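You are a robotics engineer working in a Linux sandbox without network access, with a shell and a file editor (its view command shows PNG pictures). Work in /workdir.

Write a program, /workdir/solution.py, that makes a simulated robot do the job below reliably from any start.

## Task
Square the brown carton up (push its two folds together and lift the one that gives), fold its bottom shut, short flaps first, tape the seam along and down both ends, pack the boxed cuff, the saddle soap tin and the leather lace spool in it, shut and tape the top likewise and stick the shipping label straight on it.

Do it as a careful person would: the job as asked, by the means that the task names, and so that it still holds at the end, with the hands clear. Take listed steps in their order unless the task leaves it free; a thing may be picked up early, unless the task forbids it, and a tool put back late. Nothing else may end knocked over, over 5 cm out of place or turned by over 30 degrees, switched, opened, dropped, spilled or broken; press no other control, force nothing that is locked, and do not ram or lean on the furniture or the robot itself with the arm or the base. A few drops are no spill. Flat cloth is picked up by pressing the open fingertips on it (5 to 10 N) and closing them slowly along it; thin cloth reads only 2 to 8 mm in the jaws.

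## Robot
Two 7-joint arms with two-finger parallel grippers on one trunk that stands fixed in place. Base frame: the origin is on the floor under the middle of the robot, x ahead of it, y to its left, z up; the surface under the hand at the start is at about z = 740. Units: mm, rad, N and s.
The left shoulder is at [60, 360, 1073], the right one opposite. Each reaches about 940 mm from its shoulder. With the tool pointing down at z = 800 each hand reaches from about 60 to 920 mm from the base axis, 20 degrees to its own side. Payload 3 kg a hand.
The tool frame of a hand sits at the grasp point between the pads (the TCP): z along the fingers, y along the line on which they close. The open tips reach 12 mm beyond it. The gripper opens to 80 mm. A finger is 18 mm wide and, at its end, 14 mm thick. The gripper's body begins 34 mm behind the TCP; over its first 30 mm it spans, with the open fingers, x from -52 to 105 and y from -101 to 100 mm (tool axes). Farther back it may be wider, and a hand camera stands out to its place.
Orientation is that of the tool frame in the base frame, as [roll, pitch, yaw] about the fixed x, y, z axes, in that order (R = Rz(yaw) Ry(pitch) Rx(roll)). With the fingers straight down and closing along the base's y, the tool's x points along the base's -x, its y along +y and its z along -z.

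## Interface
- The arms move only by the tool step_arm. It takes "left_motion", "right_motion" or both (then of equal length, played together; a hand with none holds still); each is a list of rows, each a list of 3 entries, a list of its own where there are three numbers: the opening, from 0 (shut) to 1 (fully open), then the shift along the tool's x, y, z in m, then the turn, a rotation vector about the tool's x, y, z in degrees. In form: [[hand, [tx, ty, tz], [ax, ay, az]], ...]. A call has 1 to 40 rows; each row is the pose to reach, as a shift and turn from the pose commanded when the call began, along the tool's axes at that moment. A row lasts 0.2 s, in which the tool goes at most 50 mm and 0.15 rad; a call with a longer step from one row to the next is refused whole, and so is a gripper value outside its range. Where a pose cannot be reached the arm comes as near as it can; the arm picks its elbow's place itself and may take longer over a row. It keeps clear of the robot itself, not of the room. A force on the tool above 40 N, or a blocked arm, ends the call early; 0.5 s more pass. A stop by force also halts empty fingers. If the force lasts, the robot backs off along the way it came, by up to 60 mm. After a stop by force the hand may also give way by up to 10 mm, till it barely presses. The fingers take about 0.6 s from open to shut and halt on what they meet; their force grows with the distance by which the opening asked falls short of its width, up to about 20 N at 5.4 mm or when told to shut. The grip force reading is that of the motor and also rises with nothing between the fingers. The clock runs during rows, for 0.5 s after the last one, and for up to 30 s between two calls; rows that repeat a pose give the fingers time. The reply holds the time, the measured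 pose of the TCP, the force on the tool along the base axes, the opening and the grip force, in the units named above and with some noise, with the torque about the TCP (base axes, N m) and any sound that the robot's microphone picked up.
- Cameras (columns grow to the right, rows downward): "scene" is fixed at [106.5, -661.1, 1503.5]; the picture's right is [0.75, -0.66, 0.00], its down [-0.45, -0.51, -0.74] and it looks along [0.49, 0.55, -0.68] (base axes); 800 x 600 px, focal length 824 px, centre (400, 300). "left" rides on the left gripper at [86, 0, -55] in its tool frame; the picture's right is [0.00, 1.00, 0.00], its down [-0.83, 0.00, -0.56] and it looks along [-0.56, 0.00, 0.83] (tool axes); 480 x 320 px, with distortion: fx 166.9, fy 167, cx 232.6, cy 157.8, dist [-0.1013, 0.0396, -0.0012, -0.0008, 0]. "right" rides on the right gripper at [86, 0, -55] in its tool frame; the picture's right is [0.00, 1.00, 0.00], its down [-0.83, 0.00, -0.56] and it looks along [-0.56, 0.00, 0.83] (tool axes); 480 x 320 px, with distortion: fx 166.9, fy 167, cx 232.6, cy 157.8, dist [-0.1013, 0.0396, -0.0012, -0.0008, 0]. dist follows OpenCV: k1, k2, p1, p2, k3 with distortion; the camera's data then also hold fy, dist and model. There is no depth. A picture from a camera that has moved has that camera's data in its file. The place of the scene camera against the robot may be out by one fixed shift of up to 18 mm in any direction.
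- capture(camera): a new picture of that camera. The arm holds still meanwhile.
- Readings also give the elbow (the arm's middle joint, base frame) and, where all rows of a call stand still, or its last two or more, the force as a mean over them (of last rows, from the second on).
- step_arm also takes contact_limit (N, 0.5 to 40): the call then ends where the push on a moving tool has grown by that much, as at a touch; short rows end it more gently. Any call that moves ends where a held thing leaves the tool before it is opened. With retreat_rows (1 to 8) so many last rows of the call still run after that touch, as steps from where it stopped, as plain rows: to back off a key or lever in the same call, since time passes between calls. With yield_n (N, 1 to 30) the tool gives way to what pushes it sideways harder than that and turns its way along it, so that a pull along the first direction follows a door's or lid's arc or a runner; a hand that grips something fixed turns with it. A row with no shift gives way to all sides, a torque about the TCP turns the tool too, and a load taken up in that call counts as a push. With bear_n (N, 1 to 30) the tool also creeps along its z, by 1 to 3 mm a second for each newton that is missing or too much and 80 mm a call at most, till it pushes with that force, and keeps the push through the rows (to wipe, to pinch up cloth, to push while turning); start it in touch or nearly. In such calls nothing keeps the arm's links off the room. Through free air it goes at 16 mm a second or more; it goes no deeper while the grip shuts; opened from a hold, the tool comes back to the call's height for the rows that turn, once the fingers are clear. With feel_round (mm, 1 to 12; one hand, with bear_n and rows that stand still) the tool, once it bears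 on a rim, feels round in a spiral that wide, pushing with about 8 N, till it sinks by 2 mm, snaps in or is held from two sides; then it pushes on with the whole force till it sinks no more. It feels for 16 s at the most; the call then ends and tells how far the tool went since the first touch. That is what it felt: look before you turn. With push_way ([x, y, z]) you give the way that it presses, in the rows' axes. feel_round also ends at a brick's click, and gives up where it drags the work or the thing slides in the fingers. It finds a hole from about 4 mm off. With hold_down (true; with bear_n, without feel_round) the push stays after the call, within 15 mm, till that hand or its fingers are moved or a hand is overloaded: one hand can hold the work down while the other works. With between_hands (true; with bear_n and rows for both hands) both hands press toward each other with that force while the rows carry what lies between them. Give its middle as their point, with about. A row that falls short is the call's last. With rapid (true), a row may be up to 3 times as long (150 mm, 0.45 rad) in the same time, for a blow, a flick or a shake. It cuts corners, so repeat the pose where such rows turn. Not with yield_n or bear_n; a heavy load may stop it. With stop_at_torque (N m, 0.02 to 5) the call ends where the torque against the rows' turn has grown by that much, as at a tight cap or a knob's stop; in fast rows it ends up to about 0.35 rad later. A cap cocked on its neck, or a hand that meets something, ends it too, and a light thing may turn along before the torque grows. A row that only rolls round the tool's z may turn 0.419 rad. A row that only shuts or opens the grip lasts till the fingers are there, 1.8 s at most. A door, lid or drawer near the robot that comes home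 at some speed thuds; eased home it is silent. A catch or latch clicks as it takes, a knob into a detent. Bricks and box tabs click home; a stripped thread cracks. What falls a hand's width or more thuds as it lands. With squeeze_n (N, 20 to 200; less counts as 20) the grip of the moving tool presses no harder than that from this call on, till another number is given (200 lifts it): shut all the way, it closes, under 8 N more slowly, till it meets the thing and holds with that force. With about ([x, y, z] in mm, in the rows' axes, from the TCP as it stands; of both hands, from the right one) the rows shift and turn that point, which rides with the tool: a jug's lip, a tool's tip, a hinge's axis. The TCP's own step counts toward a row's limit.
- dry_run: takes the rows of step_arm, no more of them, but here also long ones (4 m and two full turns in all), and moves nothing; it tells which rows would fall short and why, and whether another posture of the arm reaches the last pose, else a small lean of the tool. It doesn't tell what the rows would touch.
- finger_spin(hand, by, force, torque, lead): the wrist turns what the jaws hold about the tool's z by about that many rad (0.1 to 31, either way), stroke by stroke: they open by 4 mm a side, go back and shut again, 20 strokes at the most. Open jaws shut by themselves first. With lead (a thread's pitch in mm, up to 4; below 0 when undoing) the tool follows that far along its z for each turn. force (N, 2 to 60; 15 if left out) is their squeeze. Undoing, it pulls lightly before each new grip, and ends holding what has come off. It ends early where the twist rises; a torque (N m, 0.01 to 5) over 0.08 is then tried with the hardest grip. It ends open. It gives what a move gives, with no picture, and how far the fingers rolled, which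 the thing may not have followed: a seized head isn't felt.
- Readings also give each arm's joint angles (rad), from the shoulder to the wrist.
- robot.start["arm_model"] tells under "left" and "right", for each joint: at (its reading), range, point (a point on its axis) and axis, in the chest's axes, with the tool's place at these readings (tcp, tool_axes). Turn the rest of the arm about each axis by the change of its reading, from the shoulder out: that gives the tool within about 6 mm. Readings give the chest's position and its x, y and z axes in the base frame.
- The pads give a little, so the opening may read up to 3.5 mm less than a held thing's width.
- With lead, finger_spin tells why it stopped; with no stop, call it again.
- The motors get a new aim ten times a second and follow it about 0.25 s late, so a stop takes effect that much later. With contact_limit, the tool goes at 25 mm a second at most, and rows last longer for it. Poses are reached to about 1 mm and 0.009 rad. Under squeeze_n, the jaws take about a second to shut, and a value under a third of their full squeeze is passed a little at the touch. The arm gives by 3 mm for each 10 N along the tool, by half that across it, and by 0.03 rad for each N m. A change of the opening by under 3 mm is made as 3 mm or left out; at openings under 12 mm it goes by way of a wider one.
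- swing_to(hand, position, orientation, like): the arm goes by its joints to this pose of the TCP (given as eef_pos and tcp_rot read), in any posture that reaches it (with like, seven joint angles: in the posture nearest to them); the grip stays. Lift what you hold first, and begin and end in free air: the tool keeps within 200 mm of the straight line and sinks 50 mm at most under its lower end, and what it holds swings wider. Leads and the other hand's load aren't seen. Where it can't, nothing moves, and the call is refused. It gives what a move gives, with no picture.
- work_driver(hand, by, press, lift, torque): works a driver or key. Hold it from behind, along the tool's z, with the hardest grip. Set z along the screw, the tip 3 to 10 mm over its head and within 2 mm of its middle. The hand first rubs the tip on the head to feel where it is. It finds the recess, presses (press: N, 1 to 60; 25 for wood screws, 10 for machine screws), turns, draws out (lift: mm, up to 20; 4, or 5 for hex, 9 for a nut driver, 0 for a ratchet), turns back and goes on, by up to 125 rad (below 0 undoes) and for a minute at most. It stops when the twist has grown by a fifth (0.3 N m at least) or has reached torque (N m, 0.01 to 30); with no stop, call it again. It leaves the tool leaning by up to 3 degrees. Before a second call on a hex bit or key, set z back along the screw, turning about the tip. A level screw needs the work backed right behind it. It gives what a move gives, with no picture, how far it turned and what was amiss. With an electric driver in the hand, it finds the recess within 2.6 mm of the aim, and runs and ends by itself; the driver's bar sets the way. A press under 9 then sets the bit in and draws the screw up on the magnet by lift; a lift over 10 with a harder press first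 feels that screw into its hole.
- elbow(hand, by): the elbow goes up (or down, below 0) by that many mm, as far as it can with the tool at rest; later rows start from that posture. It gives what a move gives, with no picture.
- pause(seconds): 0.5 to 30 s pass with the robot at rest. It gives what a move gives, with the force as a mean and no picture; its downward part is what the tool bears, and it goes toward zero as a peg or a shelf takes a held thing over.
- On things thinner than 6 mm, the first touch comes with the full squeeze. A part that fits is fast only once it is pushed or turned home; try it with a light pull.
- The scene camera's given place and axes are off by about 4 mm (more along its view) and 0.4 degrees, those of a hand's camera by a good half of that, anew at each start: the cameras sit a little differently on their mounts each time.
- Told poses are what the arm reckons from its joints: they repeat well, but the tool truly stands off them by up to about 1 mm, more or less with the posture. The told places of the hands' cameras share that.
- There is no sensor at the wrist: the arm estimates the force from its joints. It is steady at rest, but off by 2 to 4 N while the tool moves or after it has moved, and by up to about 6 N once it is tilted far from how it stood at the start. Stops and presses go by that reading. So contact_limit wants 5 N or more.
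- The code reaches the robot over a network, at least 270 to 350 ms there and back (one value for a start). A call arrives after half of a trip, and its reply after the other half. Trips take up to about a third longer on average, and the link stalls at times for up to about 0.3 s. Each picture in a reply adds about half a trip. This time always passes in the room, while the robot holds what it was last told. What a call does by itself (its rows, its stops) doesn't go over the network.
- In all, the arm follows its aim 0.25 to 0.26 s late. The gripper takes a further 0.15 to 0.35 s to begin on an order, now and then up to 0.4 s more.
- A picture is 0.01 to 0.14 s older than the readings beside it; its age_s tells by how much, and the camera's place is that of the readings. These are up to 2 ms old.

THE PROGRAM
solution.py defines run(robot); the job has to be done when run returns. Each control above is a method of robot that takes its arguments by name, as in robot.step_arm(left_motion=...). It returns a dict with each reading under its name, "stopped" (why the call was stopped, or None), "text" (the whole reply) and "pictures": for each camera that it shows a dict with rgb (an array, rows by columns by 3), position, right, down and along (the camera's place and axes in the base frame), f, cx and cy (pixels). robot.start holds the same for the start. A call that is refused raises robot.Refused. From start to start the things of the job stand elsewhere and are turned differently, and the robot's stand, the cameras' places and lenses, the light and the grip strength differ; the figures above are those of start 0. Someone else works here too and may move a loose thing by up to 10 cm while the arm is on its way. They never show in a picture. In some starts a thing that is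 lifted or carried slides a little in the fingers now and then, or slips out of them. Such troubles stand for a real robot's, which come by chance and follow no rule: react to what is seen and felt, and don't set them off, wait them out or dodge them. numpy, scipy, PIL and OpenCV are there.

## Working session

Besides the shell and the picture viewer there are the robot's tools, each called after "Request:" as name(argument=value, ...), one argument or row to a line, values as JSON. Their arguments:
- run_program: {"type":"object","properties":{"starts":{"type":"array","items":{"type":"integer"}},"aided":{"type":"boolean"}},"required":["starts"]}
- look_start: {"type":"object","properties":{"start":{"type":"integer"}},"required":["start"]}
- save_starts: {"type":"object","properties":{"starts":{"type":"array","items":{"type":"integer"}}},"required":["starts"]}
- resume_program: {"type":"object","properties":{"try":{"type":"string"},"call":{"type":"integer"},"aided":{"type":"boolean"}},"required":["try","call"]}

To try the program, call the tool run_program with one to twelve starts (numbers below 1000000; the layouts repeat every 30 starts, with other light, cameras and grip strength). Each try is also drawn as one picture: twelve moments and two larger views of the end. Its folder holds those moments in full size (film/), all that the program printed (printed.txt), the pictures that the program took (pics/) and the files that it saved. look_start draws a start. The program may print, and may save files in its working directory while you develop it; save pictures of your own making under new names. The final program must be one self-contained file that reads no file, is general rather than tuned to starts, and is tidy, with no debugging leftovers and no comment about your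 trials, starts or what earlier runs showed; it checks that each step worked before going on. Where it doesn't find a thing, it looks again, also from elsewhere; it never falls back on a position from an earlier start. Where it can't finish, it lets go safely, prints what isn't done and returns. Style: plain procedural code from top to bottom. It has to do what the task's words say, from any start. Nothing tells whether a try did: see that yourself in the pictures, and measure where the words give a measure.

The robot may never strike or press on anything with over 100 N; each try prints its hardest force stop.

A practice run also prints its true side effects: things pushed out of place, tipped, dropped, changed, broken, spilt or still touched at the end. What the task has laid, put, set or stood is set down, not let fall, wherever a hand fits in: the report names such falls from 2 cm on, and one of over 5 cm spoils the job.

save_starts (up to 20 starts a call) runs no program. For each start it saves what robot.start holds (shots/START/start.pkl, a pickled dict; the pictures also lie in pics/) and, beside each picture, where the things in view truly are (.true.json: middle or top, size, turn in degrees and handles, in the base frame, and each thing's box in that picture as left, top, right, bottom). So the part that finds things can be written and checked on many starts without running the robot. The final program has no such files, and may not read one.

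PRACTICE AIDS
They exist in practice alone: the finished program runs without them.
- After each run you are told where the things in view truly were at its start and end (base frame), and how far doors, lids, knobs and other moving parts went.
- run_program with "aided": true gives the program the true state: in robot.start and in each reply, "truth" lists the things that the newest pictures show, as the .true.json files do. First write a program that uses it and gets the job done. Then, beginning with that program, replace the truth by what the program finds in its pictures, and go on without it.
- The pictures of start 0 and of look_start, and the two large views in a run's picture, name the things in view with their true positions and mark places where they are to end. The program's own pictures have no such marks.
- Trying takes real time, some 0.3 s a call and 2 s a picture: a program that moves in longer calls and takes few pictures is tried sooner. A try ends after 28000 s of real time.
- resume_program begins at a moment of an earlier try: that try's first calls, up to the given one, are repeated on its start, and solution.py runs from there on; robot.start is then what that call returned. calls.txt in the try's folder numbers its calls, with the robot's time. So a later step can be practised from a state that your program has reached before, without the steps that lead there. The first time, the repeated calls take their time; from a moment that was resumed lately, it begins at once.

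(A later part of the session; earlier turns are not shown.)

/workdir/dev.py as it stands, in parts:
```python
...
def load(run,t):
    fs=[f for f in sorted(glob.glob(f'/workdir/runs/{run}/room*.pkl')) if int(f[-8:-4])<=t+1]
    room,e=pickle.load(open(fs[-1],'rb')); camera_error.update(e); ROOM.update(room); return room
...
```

```bash
cd /workdir
cut -c1-170 runs/084_start36/log.txt | sed 's/ [a-z]*f=[-0-9]*//g'; sed -n '/^\[1[34][0-9]\]/,/^\[20/p' runs/084_start31/log.txt | cut -c1-150
```

```text
[14] table 214 514 leaflet [ 666. -106.  740.] -0.0 [[769.0, -115.0, 873.0], -90.0]
[31] rim [498. 324. 740.] 0.11
[37] rim [395. 285. 740.] 0.0
[42] see flat [399. -87.] -89.8 err [-0.  -6.7] 0.2 
[53] see label [ 509. -468.] 0.0 err [-0.6 -3.4] 0.0 
[72] calibrate right [ 509.7 -465.9    0.9   -1.9] [0.3]
[74] see saddle soap tin [501. 326.] 0.0 err [-1.7 -0.7] 
[93] see saddle soap tin [419. 453.] 0.0 err [-1.5 -0.4] 
[100] see leather lace spool [395. 285.] 0.0 err [-2.6  0.6] 
[111] cramped left ['set_aside:755', 'clear_the_bench:770'] [-0.1  0.  -0.2  2.9 -0.2  0.5 -0.1] wall 236
[112] cramped left ['put_down:744', 'set_aside:759'] [-0.1  0.2 -0.2  2.9 -0.2  0.4 -0.1] wall 232
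[115] cramped left ['touch:234', 'put_down:745'] [-0.1  0.2 -0.2  2.9 -0.2  0.4 -0.1] wall 230
[117] cramped left ['grip:229', 'put_down:746'] [-0.1  0.2 -0.2  2.9 -0.2  0.4 -0.1] wall 230
[119] see leather lace spool [299. 452.] 0.0 err [-2.6  0.4] 
[125] see boxed cuff [529. 198.] 126.0 err [-1.4  2.6] -0.0 
[145] see boxed cuff [539. 453.] 0.3 err [-2.3  0.7] 0.3 
[152] see flat [399. -84.] -90.1 err [-0.3 -4.4] -0.1 
[170] sunk -3.7 -1.2
[189] see flat [466. -18.] -90.5 err [-1.9 -2.6] -0.5 
[205] calibrate left [467.5 -17.4  -1.3  -0.5] [0.8]
[210] see flat [467. -17.] -90.9 err [-0.4 -2.1] -0.9 
[239] open: L e=[2, 7, 1] F=[-1, 13, 0] g=47.9 R e=[2, -3, 6] F=[0, -9, 15] g=41.2 
[275] box 0 [(np.float32(0.85), 503), (np.float32(0.16), 62)]
[275] see box [471.  67.] -90.7 err [0.2 4.4] -0.4 bw=88 lw=92 rw=92
[320] box 1 [(np.float32(0.32), -62), (np.float32(0.77), 191)]
[320] see box [465.  70.] -90.6 err [-1. -0.] -0.6 bw=90 lw=90 rw=90
[372] box 0 [(np.float32(0.78), 327), (np.float32(0.36), 85)]
[372] see box [464.  70.] 90.1 err [-0.7 -0.2] -0.5 bw=90 lw=90 rw=90
[400] box 0 [(np.float32(0.73), 370)]
[400] see box [459.  70.] -179.3 err [-0.6  0.2] 0.7 bw=93 lw=87 rw=87
[431] box 0 [(np.float32(0.73), 282), (np.float32(0.34), 132)]
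[431] see box [458.  71.] -0.5 err [-0.6  0.1] -0.8 bw=93 lw=87 rw=87
[431] handy [ 437. -343.  740.] 77.8104050098658 from [ 357. -523.  740.]
[437] see gun [ 358. -521.] 89.6 err [ 0.6 -0.5] -0.4 
[450] see gun [ 438. -345.] 78.4 err [ 1.4 -1.1] -0.6 
[457] see gun [ 436. -344.] 78.6 err [0.1 0.2] -0.4 
[489] held: L e=[1, -1, 5] F=[-2, 2, 16] g=31.7 R e=[0, 0, 1] F=[1, -1, -6] g=21.8 
[494] far wall: L e=[1, -1, 5] F=[-3, 2, 16] g=32.0 R e=[2, -1, 2] F=[8, -2, -5] g=22.1 rip
[496] up: L e=[1, -1, 5] F=[-4, 2, 16] g=32.0 R e=[2, -1, 1] F=[7, -2, -8] g=22.1 rip
[501] on top: L e=[1, -1, 5] F=[-2, 2, 15] g=32.0 R e=[0, 0, 2] F=[1, 0, 2] g=21.8 rip, rip
[505] cramped left ['tape_seam:1185', 'shut_and_tape:1213'] [ 1.1 -0.5 -1.1  2.6  0.4  0.8 -1.8] wall 130
[514] cramped left ['tape_seam:1186', 'shut_and_tape:1213'] [ 1.1 -0.5 -1.1  2.6  0.4  0.8 -1.8] wall 130
[514] seam: L e=[0, 0, 0] F=[0, 1, 2] g=64.4 R e=[0, -1, 2] F=[2, -1, 2] g=21.8 rip, rip, rip, rip
[525] cramped right ['tape_seam:1190', 'shut_and_tape:1213'] [ 0.5 -0.2  0.5  2.9  2.6  1.2 -0.6] wall 508
[525] near wall: L e=[1, -1, 8] F=[-3, -1, 31] g=64.7 R e=[-4, 1, 1] F=[-9, 0, -4] g=22.1 rip, rip, rip
[529] cramped right ['tape_seam:1192', 'shut_and_tape:1213'] [ 0.6 -0.4  0.5  2.9  2.6  1.2 -0.2] wall 484
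[529] cut: L e=[1, -1, 8] F=[-4, -1, 32] g=64.7 R e=[0, -1, 0] F=[2, -1, -7] g=22.1 snap
[531] cramped left ['tape_seam:1194', 'shut_and_tape:1213'] [ 1.  -0.6 -1.   2.5  0.3  0.9 -1.7] wall 114
[531] cramped right ['tape_seam:1194', 'shut_and_tape:1213'] [ 0.6 -0.4  0.5  2.9  2.6  1.2 -0.2] wall 484
[533] cramped left ['tape_seam:1195', 'shut_and_tape:1213'] [ 1.  -0.6 -1.   2.5  0.3  1.  -1.7] wall 115
[535] cramped left ['tape_seam:1196', 'shut_and_tape:1213'] [ 1.  -0.6 -1.   2.5  0.3  1.  -1.7] wall 115
[535] cramped right ['tape_seam:1196', 'shut_and_tape:1213'] [ 1.  -1.  -0.3  3.   1.9  0.7  0.4] wall 277
[544] cramped left ['put_gun_back:1133', 'tape_seam:1197'] [ 1.  -0.6 -1.   2.5  0.3  1.  -1.7] wall 115
[547] cramped left ['touch:234', 'put_gun_back:1134'] [ 1.  -0.6 -1.   2.5  0.3  1.  -1.7] wall 115
[550] cramped left ['grip:229', 'put_gun_back:1135'] [ 1.  -0.6 -1.   2.5  0.3  1.  -1.7] wall 115
[552] cramped left ['put_gun_back:1136', 'tape_seam:1197'] [ 1.  -0.6 -1.   2.5  0.3  1.  -1.7] wall 115
[552] sounds 11 1
[559] box 0 [(np.float32(0.83), 309), (np.float32(0.63), 268)]
[559] see box [462.  72.] 0.5 err [0.6 0.3] -0.1 bw=93 lw=87 rw=87
[566] see gun [ 439. -344.] 77.8 err [ 0.7 -1.5] -0.2 
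[580] see gun [ 358. -519.] 89.5 err [ 0.8 -0.2] -0.5 
[583] box 0 [(np.float32(0.84), 310), (np.float32(0.68), 203)]
[583] see box [461.  72.] 0.5 err [ 0.5 -0.1] -0.1 bw=93 lw=87 rw=87
[628] box 1 [(np.float32(0.58), 266), (np.float32(0.87), 239)]
[628] see box [500.  65.] -0.9 err [ 2.1 -5.8] bw=93 lw=87
[631] box 0 [(np.float32(0.92), 239), (np.float32(0.62), 262)]
[631] see box [499.  66.] 0.1 err [ 1.9 -5. ] bw=93 lw=87
[675] box 1 [(np.float32(0.7), 194), (np.float32(0.85), 282)]
[675] see box [466.  71.] -4.0 err [-0.2 -0.8] -2.7 bw=92 lw=88 rw=88
[714] box 0 [(np.float32(0.79), 471), (np.float32(0.62), 283)]
[714] see box [466.  71.] -1.2 err [-0.3 -0. ] 2.2 bw=92 lw=88 rw=88
[719] see boxed cuff [540. 453.] 0.6 err [-0.7  1.1] 0.6 
[744] in: L e=[-1, 0, 0] F=[-2, 2, 1] g=54.5 R e=[0, 0, 1] F=[0, 2, 2] g=64.0 
[746] down 0.4: L e=[0, 0, 0] F=[0, 0, 2] g=54.5 R e=[0, 0, 1] F=[0, 1, 2] g=64.0 
[758] box 0 [(np.float32(0.74), 417)]
[758] see box [466.  71.] -1.9 err [-0.9 -0.9] 1.6 bw=92 lw=88 rw=88
[758] inside boxed cuff [465.  59. 740.] 0.82
[764] see saddle soap tin [421. 452.] 0.0 err [-0.5 -0.7] 
[788] in: L e=[0, 0, -1] F=[-2, 2, 4] g=52.1 R e=[0, 0, 1] F=[2, 2, 0] g=64.0 
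[790] down -0.2: L e=[0, 0, 0] F=[-3, 0, 4] g=52.1 R e=[0, 0, 1] F=[2, 2, 1] g=64.0 
[803] box 0 [(np.float32(0.74), 414)]
[803] see box [466.  75.] -3.1 err [-0.8  3.4] 0.4 bw=92 lw=88 rw=88
[803] inside saddle soap tin [462.  32. 740.] 0.78
[808] see leather lace spool [301. 453.] 0.0 err [-1.2  1.1] 
[832] in: L e=[-1, 0, 0] F=[-3, 1, 1] g=42.2 R e=[0, 0, 1] F=[2, 0, 2] g=64.0 
[834] down -0.1: L e=[0, 0, 0] F=[-1, 0, 2] g=42.2 R e=[0, 0, 1] F=[2, 0, 2] g=64.0 
[846] box 0 [(np.float32(0.76), 426)]
[846] see box [465.  64.] -4.0 err [-1.2 -7.5] -0.5 ## bw=92 lw=88 rw=88
[846] inside leather lace spool [464.  91. 740.] 0.83
[876] box 0 [(np.float32(0.75), 453)]
[876] see box [470.  71.] -92.2 err [0.1 1.2] -2.7 bw=92 lw=88 rw=88
[928] box 0 [(np.float32(0.77), 576), (np.float32(0.65), 332)]
[928] see box [470.  70.] 88.7 err [-0.2  0.4] -2.4 bw=92 lw=88 rw=88
[958] box 0 [(np.float32(0.83), 587)]
[958] see box [462.  70.] -176.8 err [ 0.2 -0.2] 2.7 bw=92 lw=88 rw=88
[990] box 0 [(np.float32(0.86), 302), (np.float32(0.39), -63)]
[990] see box [461.  69.] -0.8 err [-1.  -0.1] -0.0 bw=92 lw=88 rw=88
[990] handy [ 437. -343.  740.] 77.8104050098658 from [ 357. -523.  740.]
[997] see gun [ 357. -519.] 89.3 err [ 0.4 -0. ] -0.7 
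[1010] see gun [ 437. -347.] 77.6 err [ 1.1 -0.9] -0.4 
[1017] see gun [ 436. -346.] 77.6 err [0.1 0.5] -0.4 
[1050] held: L e=[1, -1, 5] F=[0, 1, 13] g=31.7 R e=[0, 0, 0] F=[1, 0, -4] g=21.8 
[1056] far wall: L e=[1, -1, 5] F=[-2, 0, 13] g=32.0 R e=[2, -1, 1] F=[8, -1, -4] g=22.1 rip
[1058] up: L e=[1, -1, 4] F=[-2, 0, 14] g=32.0 R e=[1, -1, 1] F=[8, 0, -6] g=22.1 rip
[1062] on top: L e=[1, -1, 4] F=[-2, 0, 13] g=32.0 R e=[-2, 0, 1] F=[1, -2, -2] g=21.8 rip, rip
[1075] seam: L e=[0, 0, 0] F=[-1, 1, 4] g=64.4 R e=[-1, -1, 2] F=[0, -1, 0] g=21.8 rip, rip, rip
[1086] cramped right ['tape_seam:1190', 'shut_and_tape:1213'] [ 0.5  0.1  0.5  2.8  2.5  1.4 -0.9] wall 559
[1086] near wall: L e=[2, 0, 6] F=[-1, 1, 19] g=64.4 R e=[-4, -1, 0] F=[-8, -3, -4] g=22.1 rip, rip
[1090] cramped right ['tape_seam:1192', 'shut_and_tape:1213'] [ 0.5 -0.1  0.5  2.9  2.6  1.3 -0.4] wall 536
[1090] cut: L e=[2, 0, 6] F=[-1, 2, 19] g=64.4 R e=[-1, 0, 0] F=[0, 1, -5] g=22.1 snap
[1093] cramped right ['tape_seam:1194', 'shut_and_tape:1213'] [ 0.5 -0.1  0.5  2.9  2.6  1.3 -0.4] wall 536
[1098] cramped right ['tape_seam:1196', 'shut_and_tape:1213'] [ 1.5 -1.  -0.9  3.   2.   0.5 -0.1] wall 235
[1101] !! ['put_gun_back:1133', 'tape_seam:1197'] None ['row 5 (row 5: joint 5, 6 at its end (1 is at the shoulder); short by 6.0 mm and 0.035 rad)']
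[1103] !! ['touch:234', 'put_gun_back:1134'] None [': row 8 (row 8: joint 5, 6 at its end (1 is at the shoulder); short by 4.0 mm and 0.0 rad)']
[1107] !! ['put_gun_back:1136', 'tape_seam:1197'] None [' row 1 (row 1: joint 5, 6 at its end (1 is at the shoulder); short by 32.0 mm and 0.0 rad)']
[1107] sounds 9 1
[1108] !! ['rise:249', 'park:275'] None [' row 1 (row 1: joint 5, 6 at its end (1 is at the shoulder); short by 17.0 mm and 0.0 rad)']
[1123] box 0 [(np.float32(0.93), 308), (np.float32(0.86), 293)]
[1123] see box [462.  72.] -1.3 err [0.1 0. ] -0.3 bw=92 lw=88 rw=88
[1134] see label [ 510. -466.] 0.1 err [-0.1 -0.7] 0.1 
[1155] label pinched roll -35 gap 0.3 q=[-0.39  0.17 -0.04  2.56  1.31  0.8  -3.31]: L e=[0, 0, -1] F=[-2, 1, 1] g=79.9 R e=[1, 1, 0] F=[0, 1, -2] g=0.3 thud
[1162] peeled gap 0.3: L e=[0, 0, -1] F=[-2, 1, 1] g=79.9 R e=[0, 0, 0] F=[1, 0, -2] g=0.3 
[1175] laid: L e=[0, 0, -1] F=[-3, 0, 0] g=79.9 R e=[1, 0, 3] F=[1, -2, 5] g=0.3 
[1180] held: L e=[0, 0, -1] F=[-2, 0, 0] g=79.9 R e=[1, 0, 3] F=[1, -1, 8] g=56.4 
[1183] free: L e=[0, 0, -1] F=[-2, 0, 1] g=79.9 R e=[3, 0, 2] F=[2, 2, 5] g=79.9 
[1195] press: L e=[0, 0, -1] F=[-2, 1, 2] g=79.9 R e=[0, 0, 4] F=[-1, 0, 10] g=32.7 
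[1200] press: L e=[0, 0, -1] F=[-1, 1, 3] g=79.9 R e=[0, 0, 4] F=[-1, -1, 11] g=32.3 
[1204] press: L e=[0, 0, -1] F=[-2, 0, 2] g=79.9 R e=[0, 0, 4] F=[-3, 0, 8] g=32.7 
[1209] press: L e=[0, 0, -1] F=[-3, 0, 2] g=79.9 R e=[0, 0, 4] F=[0, 0, 11] g=32.7 
[1218] box 0 [(np.float32(0.71), 177)]
[1218] see box [468.  70.] -1.2 err [-0.1 -0.2] -0.1 bw=92 lw=88 rw=88
[1218] label on box [ 7. -1.] -0.1 0.79
[130] see saddle soap tin [612. 275.] 0.0 err [ 2.  -4.3] 
[142] !! ['set_aside:755', 'clear_the_bench:770'] stopped in row 11 (left hand): the held thing left the tool; the commanded pose is now the []
[162] rim [589. 477. 740.] 0.17
[168] rim [471. 599. 740.] 0.04
[175] see saddle soap tin [589. 478.] 0.0 err [-0.4 -0.9] 
[193] see saddle soap tin [594. 599.] 0.0 err [-0.3 -0. ] 
[200] see flat [430.  52.] -115.9 err [-0.6 -2.1] 0.1 
```

```bash
cd /workdir; wc src/*.py; cat src/1_base.py
```

```text
  278  1165  9457 src/1_base.py
  374  2402 18307 src/2_sight.py
  740  4662 33888 src/3_job.py
 1392  8229 61652 total
"""Square, fold, tape, pack, shut and label a carton with two arms. Lengths in mm, angles in degrees."""
import collections
import itertools

import cv2
import numpy as np
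from scipy.optimize import least_squares, minimize
from scipy.spatial.transform import Rotation
from scipy.stats import theilslopes

X, Y, Z = np.eye(3)
HANDS = ("left", "right")
SIDE = {"left": Y, "right": -Y}
TABLE = 740.0
FREE = TABLE + 340          # height at which a hand passes over everything on the table

# The carton: half length and half width between the middles of its walls, and so on.
HALF_LONG, HALF_WIDE, WALL, FLAP, CARD = 106.7, 76.7, 101.0, 76.0, 3.5
FLAT_LONG, FLAT_WIDE, FLAT_TOP = 360.0, 254.0, TABLE + 11
MID_ON_FLAPS = TABLE + 126  # height of the walls' middle while it stands on open flaps
MID_ON_BOTTOM = TABLE + 53  # the same while it stands on its shut bottom

robot = None
now = {}                    # the newest readings
aim = {}                    # for each hand the place, orientation and opening last commanded
heard = []                  # the sounds picked up so far


class Unfinished(Exception):
    """A step did not work and the job cannot go on."""


# ---------------------------------------------------------------- geometry

def vec(*numbers):
    return np.array(numbers, float)


def unit(v):
    return np.asarray(v, float) / np.linalg.norm(v)


def sin(degrees):
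    return np.sin(np.radians(degrees))


def cos(degrees):
    return np.cos(np.radians(degrees))


def rot(axis, degrees):
    return Rotation.from_rotvec(unit(axis) * np.radians(degrees)).as_matrix()


def heading(degrees):
    return vec(cos(degrees), sin(degrees), 0)


def yaw_of(direction):
    return np.degrees(np.arctan2(direction[1], direction[0]))


def wrap(degrees, period=360):
    return (degrees + period / 2) % period - period / 2


def level(point, height):
    return vec(point[0], point[1], height)


def apart(a, b):
    """Distance as seen from above."""
    return np.hypot(a[0] - b[0], a[1] - b[1])


def tool(fingers, camera):
    """Orientation with the fingers pointing one way and the camera standing out toward another."""
    z = unit(fingers)
    x = unit(camera - z * (camera @ z))
    return np.column_stack([x, np.cross(z, x), z])


DOWN = tool(-Z, -X)


# ---------------------------------------------------------------- arm postures

def forward(hand, q):
    """Tool pose at these joint angles, with a point and the direction of each joint's axis."""
    model = now["arm_model"][hand]
    R, shift, points, axes = np.eye(3), np.array(now["chest position"], float), [], []
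    for angle, rest, point, axis in zip(q, model["at"], np.array(model["point"]), np.array(model["axis"])):
        points.append(R @ point + shift)
        axes.append(R @ axis)
        step = cv2.Rodrigues(axis * (angle - rest))[0]
        shift, R = shift + R @ (point - step @ point), R @ step
    return R @ model["tcp"] + shift, R @ np.array(model["tool_axes"]).T, np.array(points), np.array(axes)


def solve_arm(hand, p, R, seed):
    """Joint angles near the seed that reach a pose with the elbow up and off the limits, and their cost."""
    low, high = np.array(now["arm_model"][hand]["range"]).T

    def cramp(q):
        return np.maximum(q - high + 0.4, 0) - np.maximum(low + 0.4 - q, 0)

    def residual(q):
        p0, R0 = forward(hand, q)[:2]
        return np.r_[(p0 - p) / 15, 20 * cv2.Rodrigues(R0 @ R.T)[0].ravel(), 2 * cramp(q), 0.6 * q[2]]

    def slope(q):
        p0, _, points, axes = forward(hand, q)
        return np.vstack([np.cross(axes, p0 - points).T / 15, 20 * axes.T,
                          np.diag(2.0 * (cramp(q) != 0)), 0.6 * np.eye(7)[2]])

    fit = least_squares(residual, np.clip(seed, low + 0.01, high - 0.01), slope, (low, high), max_nfev=40, ftol=1e-3)
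    return fit.x, fit.cost


def posture(hand, poses):
    """The joint angles for the first of these poses from which the arm follows all of them most easily."""
    best = (np.inf, None)
    for q5, q7 in itertools.product((0, -1.7, 1.7), (-2.6, -0.8, 1.0)):
        first, worst = solve_arm(hand, *poses[0], vec(0, 0.2, 0, 2.1, q5, 0.8, q7))
        q = first
        for p, R in poses[1:]:
            if worst < best[0]:
                before = q
                q, cost = solve_arm(hand, p, R, q)
                worst = max(worst, cost + max(0, np.abs(q - before).max() - 1.8))
        worst += 0.01 * abs(first[4]) + 0.6 * max(0, abs(first[4]) - 1.9)
        if worst < best[0]:
            best = (worst, first)
    return best


# ---------------------------------------------------------------- moving

def place(hand):
    return np.array(now[hand + "_eef_pos"], float)


def facing(hand):
    return Rotation.from_euler("xyz", now[hand + "_tcp_rot"]).as_matrix()


def force(hand):
    return np.array(now[hand + "_wrist_force"], float)


def gap(hand):
    return now[hand + "_finger_gap"]


def take_in(reply):
    now.update(reply)
    heard.extend(line for line in reply["text"].splitlines() if "heard" in line)
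    return reply


def stay(hand):
    """Take the pose where the hand stands as the one commanded."""
    aim[hand] = (place(hand), facing(hand), aim[hand][2])


def begin(the_robot):
    global robot
    robot = the_robot
    now.update(robot.start)
    for hand in HANDS:
        aim[hand] = (place(hand), facing(hand), min(1.0, gap(hand) / 80))


def rows_through(ways, step, turn):
    """Cut each hand's waypoints (place, orientation, opening; None keeps one) into rows that run together."""
    last = {hand: aim[hand] for hand in ways}
    rows = {hand: [] for hand in ways}
    for i in range(max(map(len, ways.values()))):
        goal, spin, count = {}, {}, 1
        for hand, points in ways.items():
            point = points[min(i, len(points) - 1)]
            point = point if isinstance(point, tuple) else (point,)
            goal[hand] = tuple(old if new is None else new for new, old in itertools.zip_longest(point, last[hand]))
            spin[hand] = Rotation.from_matrix(last[hand][1].T @ goal[hand][1]).as_rotvec()
            need = max(np.linalg.norm(goal[hand][0] - last[hand][0]) / step, np.linalg.norm(spin[hand]) / turn)
            count = max(count, int(np.ceil(need - 1e-6)))
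        for hand in ways:
            (p0, R0, _), (p1, _, opening) = last[hand], goal[hand]
            for share in np.arange(1, count + 1) / count:
                rows[hand].append((p0 + share * (p1 - p0), R0 @ cv2.Rodrigues(share * spin[hand])[0], opening))
        last = goal
    return rows


def move(ways, step=40, turn=0.13, rest=0, **options):
    """Move one or both hands through waypoints. Tells whether they got there without being stopped."""
    rows = rows_through(ways, step, turn)
    rows = {hand: rows[hand] + rows[hand][-1:] * rest for hand in rows}
    for first in range(0, len(rows[next(iter(rows))]), 40):
        motions = {}
        for hand in rows:
            p0, R0, _ = aim[hand]
            motions[hand + "_motion"] = [
                [float(opening), (R0.T @ (p - p0) / 1000).tolist(),
                 Rotation.from_matrix(R0.T @ R).as_rotvec(degrees=True).tolist()]
                for p, R, opening in rows[hand][first:first + 40]]
        reply = take_in(robot.step_arm(**motions, **options))
        for hand in rows:
            aim[hand] = rows[hand][first:first + 40][-1]
        fell_short = "out of reach" in reply["text"] and any(
            np.linalg.norm(place(hand) - aim[hand][0]) > 12 for hand in rows)
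        if reply["stopped"] or fell_short:
            for hand in rows:
                stay(hand)
            return False
    return True


def go(hand, *points, **options):
    return move({hand: points}, **options)


def together(pairs, **options):
    """Move both hands through waypoints given as (left, right) pairs."""
    return move(dict(zip(HANDS, zip(*pairs))), **options)


def grip(hand, opening):
    go(hand, (None, None, opening), rest=6)


def touch(hand, goal, push=6):
    """Move slowly toward the goal. Tells whether the hand met something on the way."""
    return not go(hand, goal, step=2.5, contact_limit=push)


def wait(seconds):
    take_in(robot.pause(seconds=seconds))


def need(condition, complaint):
    if not condition:
        raise Unfinished(complaint)


def rise(hand, height=FREE):
    stay(hand)
    if place(hand)[2] < height - 5:
        go(hand, level(place(hand), height))


def swing(hand, p, R, then=()):
    """Go through free air to a pose, in a posture that also suits the poses that follow."""
    q = posture(hand, [(p, R), *then])[1]
    try:
        take_in(robot.swing_to(hand=hand, position=p.tolist(), like=q.tolist(),
                               orientation=Rotation.from_matrix(R).as_euler("xyz").tolist()))
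    except robot.Refused:
        pass
    stay(hand)
    if np.linalg.norm(place(hand) - p) > 3 or np.trace(facing(hand).T @ R) < 2.999:
        need(go(hand, (p, R)), f"the {hand} hand could not get to {p.round()}")


def hover(hand, poses, opening=None, height=FREE):
    """Bring the hand over the first of these poses, ready to go through them."""
    rise(hand, height)
    p, R = poses[0][:2]
    swing(hand, level(p, max(height, p[2])), R, [pose[:2] for pose in poses])
    if opening is not None and opening != aim[hand][2]:
        go(hand, (None, None, opening), rest=2)


def park(hand):
    rise(hand)
    swing(hand, vec(400, 0, FREE + 20) + 380 * SIDE[hand], DOWN)
```

```bash
cd /workdir; cat src/2_sight.py
```

```text
# ---------------------------------------------------------------- shapes

CUFF, TIN, SPOOL = "boxed cuff", "saddle soap tin", "leather lace spool"
GOODS = {CUFF: (85, 55, 36), TIN: (54, 54, 27), SPOOL: (50, 50, 36)}
SPREAD = 38                 # how far the long top flaps stay leaning out while the carton is packed
LABEL_LONG, LABEL_WIDE, LABEL_TOP, TAB = 114.0, 76.0, TABLE + 75, 38.0

# A shape is a colour, the height of its main outline and convex solids: along it, to its left, and height.
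Shape = collections.namedtuple("Shape", "colour height solids")
Sighting = collections.namedtuple("Sighting", "centre along match cover")


def block(xs, ys, zs):
    return np.array(list(itertools.product(xs, ys, zs)), float)


def slab(length, width, low, high):
    return block((-length / 2, length / 2), (-width / 2, width / 2), (low, high))


def disc(radius, centre):
    return np.array([centre + radius * heading(angle) for angle in range(0, 360, 15)])


def open_carton(mid, short, long):
    """The carton with its short and long upper flaps folded in by these angles."""
    solids = []
    for out, half, width, hinge, angle in ((X, HALF_LONG, HALF_WIDE, 47, short), (Y, HALF_WIDE, HALF_LONG, 51, long)):
        for side in (out, -out):
            edge = np.array([(half + CARD / 2) * side + way * width * np.cross(Z, side) for way in (-1, 1)])
            top = edge + (mid + hinge) * Z
            solids += [np.vstack([edge + TABLE * Z, top]),
                       np.vstack([top, top + FLAP * (Z * cos(angle) - side * sin(angle))])]
    if mid == MID_ON_BOTTOM:
        solids.append(slab(2 * HALF_LONG, 2 * HALF_WIDE, TABLE, TABLE))
    return Shape("card", mid + 51 + FLAP * min(cos(short), cos(long)), solids)


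FLAT = Shape("card", FLAT_TOP, [slab(FLAT_LONG, FLAT_WIDE, FLAT_TOP - 3, FLAT_TOP)])
LYING = Shape("card", TABLE + 157, [slab(217, FLAT_WIDE, TABLE, TABLE + 157)])
STANDING, BOTTOM_UP = open_carton(MID_ON_FLAPS, 0, 0), open_carton(MID_ON_FLAPS, 90, 90)
UPRIGHT, SHUT = open_carton(MID_ON_BOTTOM, 0, 0), open_carton(MID_ON_BOTTOM, 90, 90)
SPREAD_OPEN = open_carton(MID_ON_BOTTOM, 0, -SPREAD)
ON_ITS_END = Shape("card", TABLE + 217, [block((-126, 53), (-78, 78), (TABLE, TABLE + 217))])
GUN = Shape("red", TABLE + 50, [disc(38, vec(75, 28, TABLE + 55)), block((-114, 15), (-11, 11), (TABLE + 15, TABLE + 43))])
LABEL = Shape("white", LABEL_TOP, [slab(LABEL_LONG, LABEL_WIDE, LABEL_TOP, LABEL_TOP)])


# ---------------------------------------------------------------- seeing

CAMERA = vec(86, 0, -55)
LOOK_PITCH = 19             # with the hand pitched by this much, what lies under the camera is clear of the fingers
SURE = 0.5                  # the least match that counts as found
camera_error = {hand: np.zeros(3) for hand in HANDS}


def ramp(value, no, yes):
    return np.clip(2 * (value - no) / (yes - no) - 1, -1, 1)


def likeness(colour, warm, green, light):
    """From -1 to 1: how well pixels match a colour. Warmth, greenness and lightness count from the table's blue."""
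    tests = {"table": [(warm, 0.22, 0.08)],
             "card": [(warm, 0.2, 0.8), (green, -0.25, -0.1)],
             "magenta": [(green, -0.05, -0.35), (warm, 1.3, 1.0)],
             "red": [(green, -0.04, -0.24), (warm, 0.3, 0.8)],
             "pale": [(warm, 0.08, 0.28), (warm, 0.92, 0.72), (light, -0.4, 0.2), (green, -0.2, -0.1)],
             "white": [(warm, 0.08, 0.22), (warm, 0.85, 0.6), (light, -0.3, 0.6)]}
    return np.min([ramp(*test) for test in tests[colour]], axis=0)


def with_colours(picture):
    red, green, blue = np.log(cv2.GaussianBlur(np.float32(picture["rgb"]), (0, 0), 0.5) + 6).transpose(2, 0, 1)
    colours = np.dstack([red - blue, green - (red + blue) / 2, (red + green + blue) / 3])
    lit = colours[colours[..., 2] > 3.5]
    bluest = lit[lit[:, 0] < np.percentile(lit[:, 0], 6) + 0.06]
    return {**picture, "colours": colours - np.median(bluest, axis=0)}


def snap(hand):
    picture = with_colours(take_in(robot.capture(camera=hand))["pictures"][hand])
    return {**picture, "position": picture["position"] + facing(hand) @ camera_error[hand], "gap": gap(hand)}


def top_view(picture, origin, reach, scale):
    """The colours as they lie on the level plane round the origin (columns along x, rows along y), and where they are seen."""
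    steps = np.arange(-round(reach * scale), round(reach * scale) + 1) / scale
    rays = origin + steps[None, :, None] * X + steps[:, None, None] * Y - picture["position"]
    depth = np.maximum(rays @ picture["along"], 1)
    x, y = rays @ picture["right"] / depth, rays @ picture["down"] / depth
    k1, k2, p1, p2, k3 = picture["dist"]
    r2 = np.minimum(x * x + y * y, 4)
    stretch = 1 + r2 * (k1 + r2 * (k2 + r2 * k3))
    column = picture["cx"] + picture["f"] * (x * stretch + 2 * p1 * x * y + p2 * (r2 + 2 * x * x))
    row = picture["cy"] + picture["fy"] * (y * stretch + 2 * p2 * x * y + p1 * (r2 + 2 * y * y))
    past_the_hand = (y < 0.22) | (y < 0.7) & (np.abs(x) < picture["gap"] / 200 - 0.05)
    seen = past_the_hand & (r2 < 4) & (row > 1) & (column > 1) & (column < picture["rgb"].shape[1] - 2)
    view = cv2.remap(picture["colours"], np.float32(column), np.float32(row), cv2.INTER_LINEAR)
    return view.transpose(2, 0, 1), np.float32(seen)


def silhouette(picture, shape, pose, origin, reach, scale):
    """The shape at (x, y, yaw, shear) as top_view would show it."""
    x, y, yaw, shear = pose
    axes, eye, half = np.array([heading(yaw), heading(yaw + 90 + shear), Z]), picture["position"], round(reach * scale)
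    mask = np.zeros((2 * half + 1, 2 * half + 1), np.uint8)
    for solid in shape.solids:
        rays = solid @ axes + vec(x, y, 0) - eye
        pixels = (eye + rays * (origin[2] - eye[2]) / rays[:, 2:] - origin)[:, :2] * scale + half
        cv2.fillConvexPoly(mask, cv2.convexHull(np.int32(np.round(16 * pixels))), 1, cv2.LINE_8, 4)
    return mask


def colour_map(picture, colour, origin, reach, scale):
    """The likeness to a colour in a top view, with fine print closed over."""
    view, seen = top_view(picture, origin, reach, scale)
    return cv2.morphologyEx(np.float32(likeness(colour, *view)), cv2.MORPH_CLOSE, brush(round(3 * scale))) * seen, seen


def blur(image, seen, sigma):
    return cv2.GaussianBlur(image * seen, (0, 0), sigma) / (cv2.GaussianBlur(seen, (0, 0), sigma) + 1e-3)


def brush(radius):
    return cv2.getStructuringElement(cv2.MORPH_ELLIPSE, (2 * radius + 1, 2 * radius + 1))


def with_border(mask, width):
    """Weights that sum to one inside the mask and to minus one in a band round it."""
    band = cv2.dilate(mask, brush(width)) - mask
    return np.float32(mask / mask.sum() - band / band.sum())


def locate(picture, shape, guess, reach, yaws=(0,), allowed=None):
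    """Fit a shape to the picture within reach of the guess, starting from the best of these yaws."""
    radius = max(np.hypot(*solid[:, :2].T).max() for solid in shape.solids)
    size, pose = 1.35 * radius + 25, vec(guess[0], guess[1], 0, 0)
    scale = min(0.5, 70 / radius)
    for stray in (reach, 15):
        origin = level(pose, shape.height)
        colour, best = colour_map(picture, shape.colour, origin, size + stray, scale)[0], -np.inf
        for yaw in yaws:
            mask = silhouette(picture, shape, (*origin[:2], yaw, 0), origin, size, scale)
            scores = cv2.matchTemplate(colour, with_border(mask, round(12 * scale)), cv2.TM_CCORR)
            steps = (np.arange(len(scores)) - len(scores) // 2) / scale
            xs, ys = np.meshgrid(origin[0] + steps, origin[1] + steps)
            if allowed:
                scores[~allowed(xs, ys)] = -2
            if scores.max() > best:
                best, pose = scores.max(), vec(xs.flat[scores.argmax()], ys.flat[scores.argmax()], yaw, 0)

    origin, scale = level(pose, shape.height), min(3.0, 200 / radius)
    colour, seen = colour_map(picture, shape.colour, origin, size, scale)
    edges = (blur(colour, seen, scale) - blur(colour, seen, 6 * scale)) * seen
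    steps = np.diag([4, 4, 200 / radius, 2])[:2 if len(yaws) == 1 else 4 if len(shape.solids) > 4 else 3]

    def misfit(change):
        return -edges[silhouette(picture, shape, pose + change @ steps, origin, size, scale) > 0].sum()

    for _ in range(2):
        simplex = np.vstack([np.eye(len(steps)), np.zeros(len(steps))]) - 0.25
        pose = pose + minimize(misfit, simplex[-1], method="Nelder-Mead",
                               options={"initial_simplex": simplex, "xatol": 0.02, "fatol": np.inf}).x @ steps
    mask = silhouette(picture, shape, pose, origin, size, scale)
    match = (with_border(mask, round(12 * scale)) * colour).sum() / 2
    return Sighting(level(pose, TABLE), heading(pose[2]), match, (mask * colour).sum() / scale ** 2)


def look(hand, target, distance, yaw=0):
    """A picture of the target from this far above, taken with the hand pitched as suits the arm."""
    def pose(pitch):
        R = rot(Z, yaw) @ rot(Y, pitch) @ DOWN
        return target + distance * (Z - sin(LOOK_PITCH - pitch) * heading(yaw)) - R @ CAMERA, R

    p, R = min(map(pose, LOOK_PITCH + vec(0, -9, 9, -19, -29)), key=lambda one: max(posture(hand, [one])[0], 0.2))
    other = HANDS[hand == "left"]
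    if apart(place(other), p) < 330:
        park(other)
    hover(hand, [(p, R)], 1)
    go(hand, p, rest=1)
    return snap(hand)


def views(hand, target, distance):
    """Pictures of the target: first from straight above, then, as long as more are wanted, from elsewhere."""
    for x, y, farther in ((0, 0, 0), (0, 0, 70), (0, 130, 40), (0, -130, 40), (90, 0, 40), (-60, 0, 40)):
        yield look(hand, target + vec(x, y, 0), distance + farther)


def find(what, hand, shape, guess, distance, reach, yaws=(0,), allowed=None):
    for picture in views(hand, level(guess, shape.height), distance):
        sighting = locate(picture, shape, guess, reach, yaws, allowed)
        if sighting.match > SURE:
            return sighting
    raise Unfinished(f"the {what} was not found")


def about(along, degrees, step=4):
    return yaw_of(along) + np.arange(-degrees, degrees + 1, step)


def calibrate(hand, shape, centre, along, distance):
    """Learn how the camera sits on its mount: its error turns with the hand, while the thing lies still."""
    for _ in range(3):
        terms, places = [], []
        for yaw in (-80, 0, 80):
            picture = look(hand, level(centre, shape.height), distance, yaw)
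            centre = locate(picture, shape, centre, 110, about(along, 20)).centre
            terms.append(np.hstack([np.eye(2), rot(Z, yaw)[:2, :2]]))
            places.append(centre[:2])
        solution, misfit = np.linalg.lstsq(np.vstack(terms), np.hstack(places), rcond=None)[:2]
        log("calibrate", hand, solution.round(1), misfit.round(1))
        if misfit[0] < 12:
            camera_error[hand] -= (rot(Y, LOOK_PITCH) @ DOWN).T @ vec(*solution[2:], 0)
            return


# ---------------------------------------------------------------- finding things

TABLE_WIDTH, BENCH_DEPTH = 1240, 400


def bare_table(picture, origin, reach):
    """The x and y of all points, 2 mm apart, of the largest stretch of bare table in the picture."""
    blue = np.uint8(colour_map(picture, "table", origin, reach, 0.5)[0] > 0)
    _, patches, sizes, _ = cv2.connectedComponentsWithStats(cv2.morphologyEx(blue, cv2.MORPH_OPEN, brush(3)))
    rows, columns = np.nonzero(patches == 1 + sizes[1:, cv2.CC_STAT_AREA].argmax())
    return origin[0] - reach + 2 * columns, origin[1] - reach + 2 * rows


def find_table_edges():
    """The x of the table's front edge and the y of its left edge."""
    origin = vec(430, 330, TABLE)
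    for picture in views("left", origin, 480):
        xs, ys = bare_table(picture, origin, 480)
        if len(xs) > 20000:
            return np.percentile(xs, 2), np.percentile(ys, 99.8)
    raise Unfinished("the table was not found")


def find_leaflet(room):
    """A point on the foot of the leaflet that stands behind the bench, and the way it leans."""
    origin = vec(room["front"] + BENCH_DEPTH, room["middle"], TABLE)
    for picture in views("left", origin, 400):
        xs, ys = bare_table(picture, origin, 260)
        rows = np.unique(ys[np.abs(ys - origin[1]) < 140])
        if len(rows) > 80:
            ends = np.array([xs[ys == y].max() for y in rows])
            slope, x = theilslopes(ends, rows - origin[1], method="joint")[:2]
            if np.median(np.abs(ends - x - slope * (rows - origin[1]))) < 4:
                return vec(x, origin[1], TABLE), unit(vec(1, -slope, 0))
    raise Unfinished("the leaflet was not found")


def on_bench(room, taken=()):
    """A test for places on the front part of the table that are not near any of the taken (place, radius)."""
    def test(xs, ys):
        free = (xs > room["front"]) & (xs < room["front"] + BENCH_DEPTH) & (np.abs(ys - room["middle"]) < TABLE_WIDTH / 2)
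        for point, radius in taken:
            free &= apart((xs, ys), point) > radius
        return free
    return test


def shape_of(name, floor=TABLE):
    """The shape of one of the goods and the yaws worth trying."""
    top = floor + GOODS[name][2]
    if name == CUFF:
        return Shape("magenta", top, [slab(*GOODS[name][:2], floor, top)]), range(0, 180, 10)
    return Shape("pale", top, [disc(23 if name == TIN else 25, top * Z)]), (0,)


def gold_rim(picture, centre):
    """How yellow the rim of a round lid is. That tells the tin from the spool."""
    green = top_view(picture, level(centre, TABLE + 30), 30, 1)[0][1]
    radius = np.hypot(*np.mgrid[-30:31, -30:31])
    return np.percentile(green[(radius > 21) & (radius < 29)], 90)


def find_goods(room):
    """Look over the left half of the bench for the goods that are not packed yet."""
    guess = vec(room["front"] + 200, room["middle"] + 290, TABLE)
    taken, round_ones = [(room["box"][0], 100)] if room["box"] else [], []
    for name in room["goods"]:
        shape, yaws = shape_of(name)
        room["goods"][name] = find(name, "left", shape, guess, 440, 380, yaws, on_bench(room, taken))[:2]
        if name != CUFF:
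            round_ones.append(room["goods"][name][0])
            taken.append((round_ones[-1], 40))
    if len(round_ones) == 2:
        round_ones.sort(key=lambda centre: rim_seen(centre))
        room["goods"].update({SPOOL: (round_ones[0], X), TIN: (round_ones[1], X)})


def rim_seen(centre):
    picture = look("left", level(centre, TABLE + 30), 210)
    value = gold_rim(picture, locate(picture, shape_of(SPOOL)[0], centre, 20).centre)
    log("rim", centre.round(), round(value, 2))
    return value


def still_there(name, room):
    """Check from close by that one of the goods is where it should be; if not, look for the goods anew."""
    shape, yaws = shape_of(name)
    sighting = locate(snap("left"), shape, room["goods"][name][0], 20, yaws)
    if sighting.match > SURE and apart(sighting.centre, room["goods"][name][0]) < 22:
        room["goods"][name] = sighting[:2]
        return True
    find_goods(room)
    return False


def find_flat(room):
    """The middle of the flat carton and the way to its fold that gives, which lies away from the upper slots."""
    guess = room["flat"][0]
    for picture in views("left" if guess[1] > -20 else "right", level(guess, FLAT_TOP), 440):
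        centre, along, match, _ = locate(picture, FLAT, guess, 200, range(0, 180, 3), on_bench(room))
        light = top_view(picture, level(centre, FLAT_TOP), 140, 1)[0][2]

        def slot_darkness(way):
            points = np.int32(140.5 + block(range(-37, -22), (-115, -100, -85, -70, 70, 85, 100, 115), [0])
                              @ [way, np.cross(Z, way), Z])
            values = light[points[:, 1], points[:, 0]].reshape(15, 8)
            return np.median(values) - values.min(axis=0).mean()

        if match > 0.65 and abs(slot_darkness(along) - slot_darkness(-along)) > 0.06:
            return centre, max(along, -along, key=slot_darkness)
    raise Unfinished("the flat carton was not found")


def find_gun(room):
    """The grasp point on the gun's handle and the way its nose points, from where the hand is if that shows it."""
    guess = room["gun"][0]
    sighting = locate(snap("right"), GUN, guess, 30, about(room["gun"][1], 20))
    if sighting.match < 0.65:
        sighting = find("tape gun", "right", GUN, guess, 360, 250, range(0, 360, 6), on_bench(room))
    return sighting[:2]


def find_label(room, guess, distance, reach):
    """The middle of the label on the feeder and the way from its free end into the feeder."""
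    sighting = find("label", "right", LABEL, guess, distance, reach, range(-66, 67, 6), on_bench(room))
    return level(sighting.centre, LABEL_TOP), sighting.along


def find_box(room, *shapes):
    """Note where the carton stands now. Returns which of the shapes it has, and the picture."""
    centre, along = room["box"]
    for picture in views("left", level(centre, max(shape.height for shape in shapes)), 310):
        sightings = [locate(picture, shape, centre, 110, about(along, 28)) for shape in shapes]
        best = max(range(len(shapes)), key=lambda i: sightings[i].match)
        log("box", best, [(round(s.match, 2), round(s.cover / 100)) for s in sightings])
        if sightings[best].match > 0.6:
            room["box"] = sightings[best][:2]
            if apart(room["box"][0], centre) < 60:
                return shapes[best], picture
            centre, along = room["box"]
    raise Unfinished("the carton was not found in the shape it should have")


def survey():
    """Find the table, the leaflet and all things of the job, and choose where to work."""
    front, left = find_table_edges()
    room = {"front": front, "left": left, "middle": left - TABLE_WIDTH / 2, "box": None, "goods": dict.fromkeys(GOODS)}
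    room["leaflet"] = find_leaflet(room)
    find_goods(room)
    room["flat"] = (vec(front + 200, room["middle"], TABLE), -Y)
    room["flat"] = find_flat(room)
    right_half = vec(front + 180, room["middle"] - 340, TABLE)
    room["gun"] = room["gun home"] = find("tape gun", "right", GUN, right_half, 420, 300, range(0, 360, 6), on_bench(room))[:2]
    room["label"] = find_label(room, right_half + 90 * X, 380, 300)
    calibrate("right", LABEL, *room["label"], 190)
    return room
```

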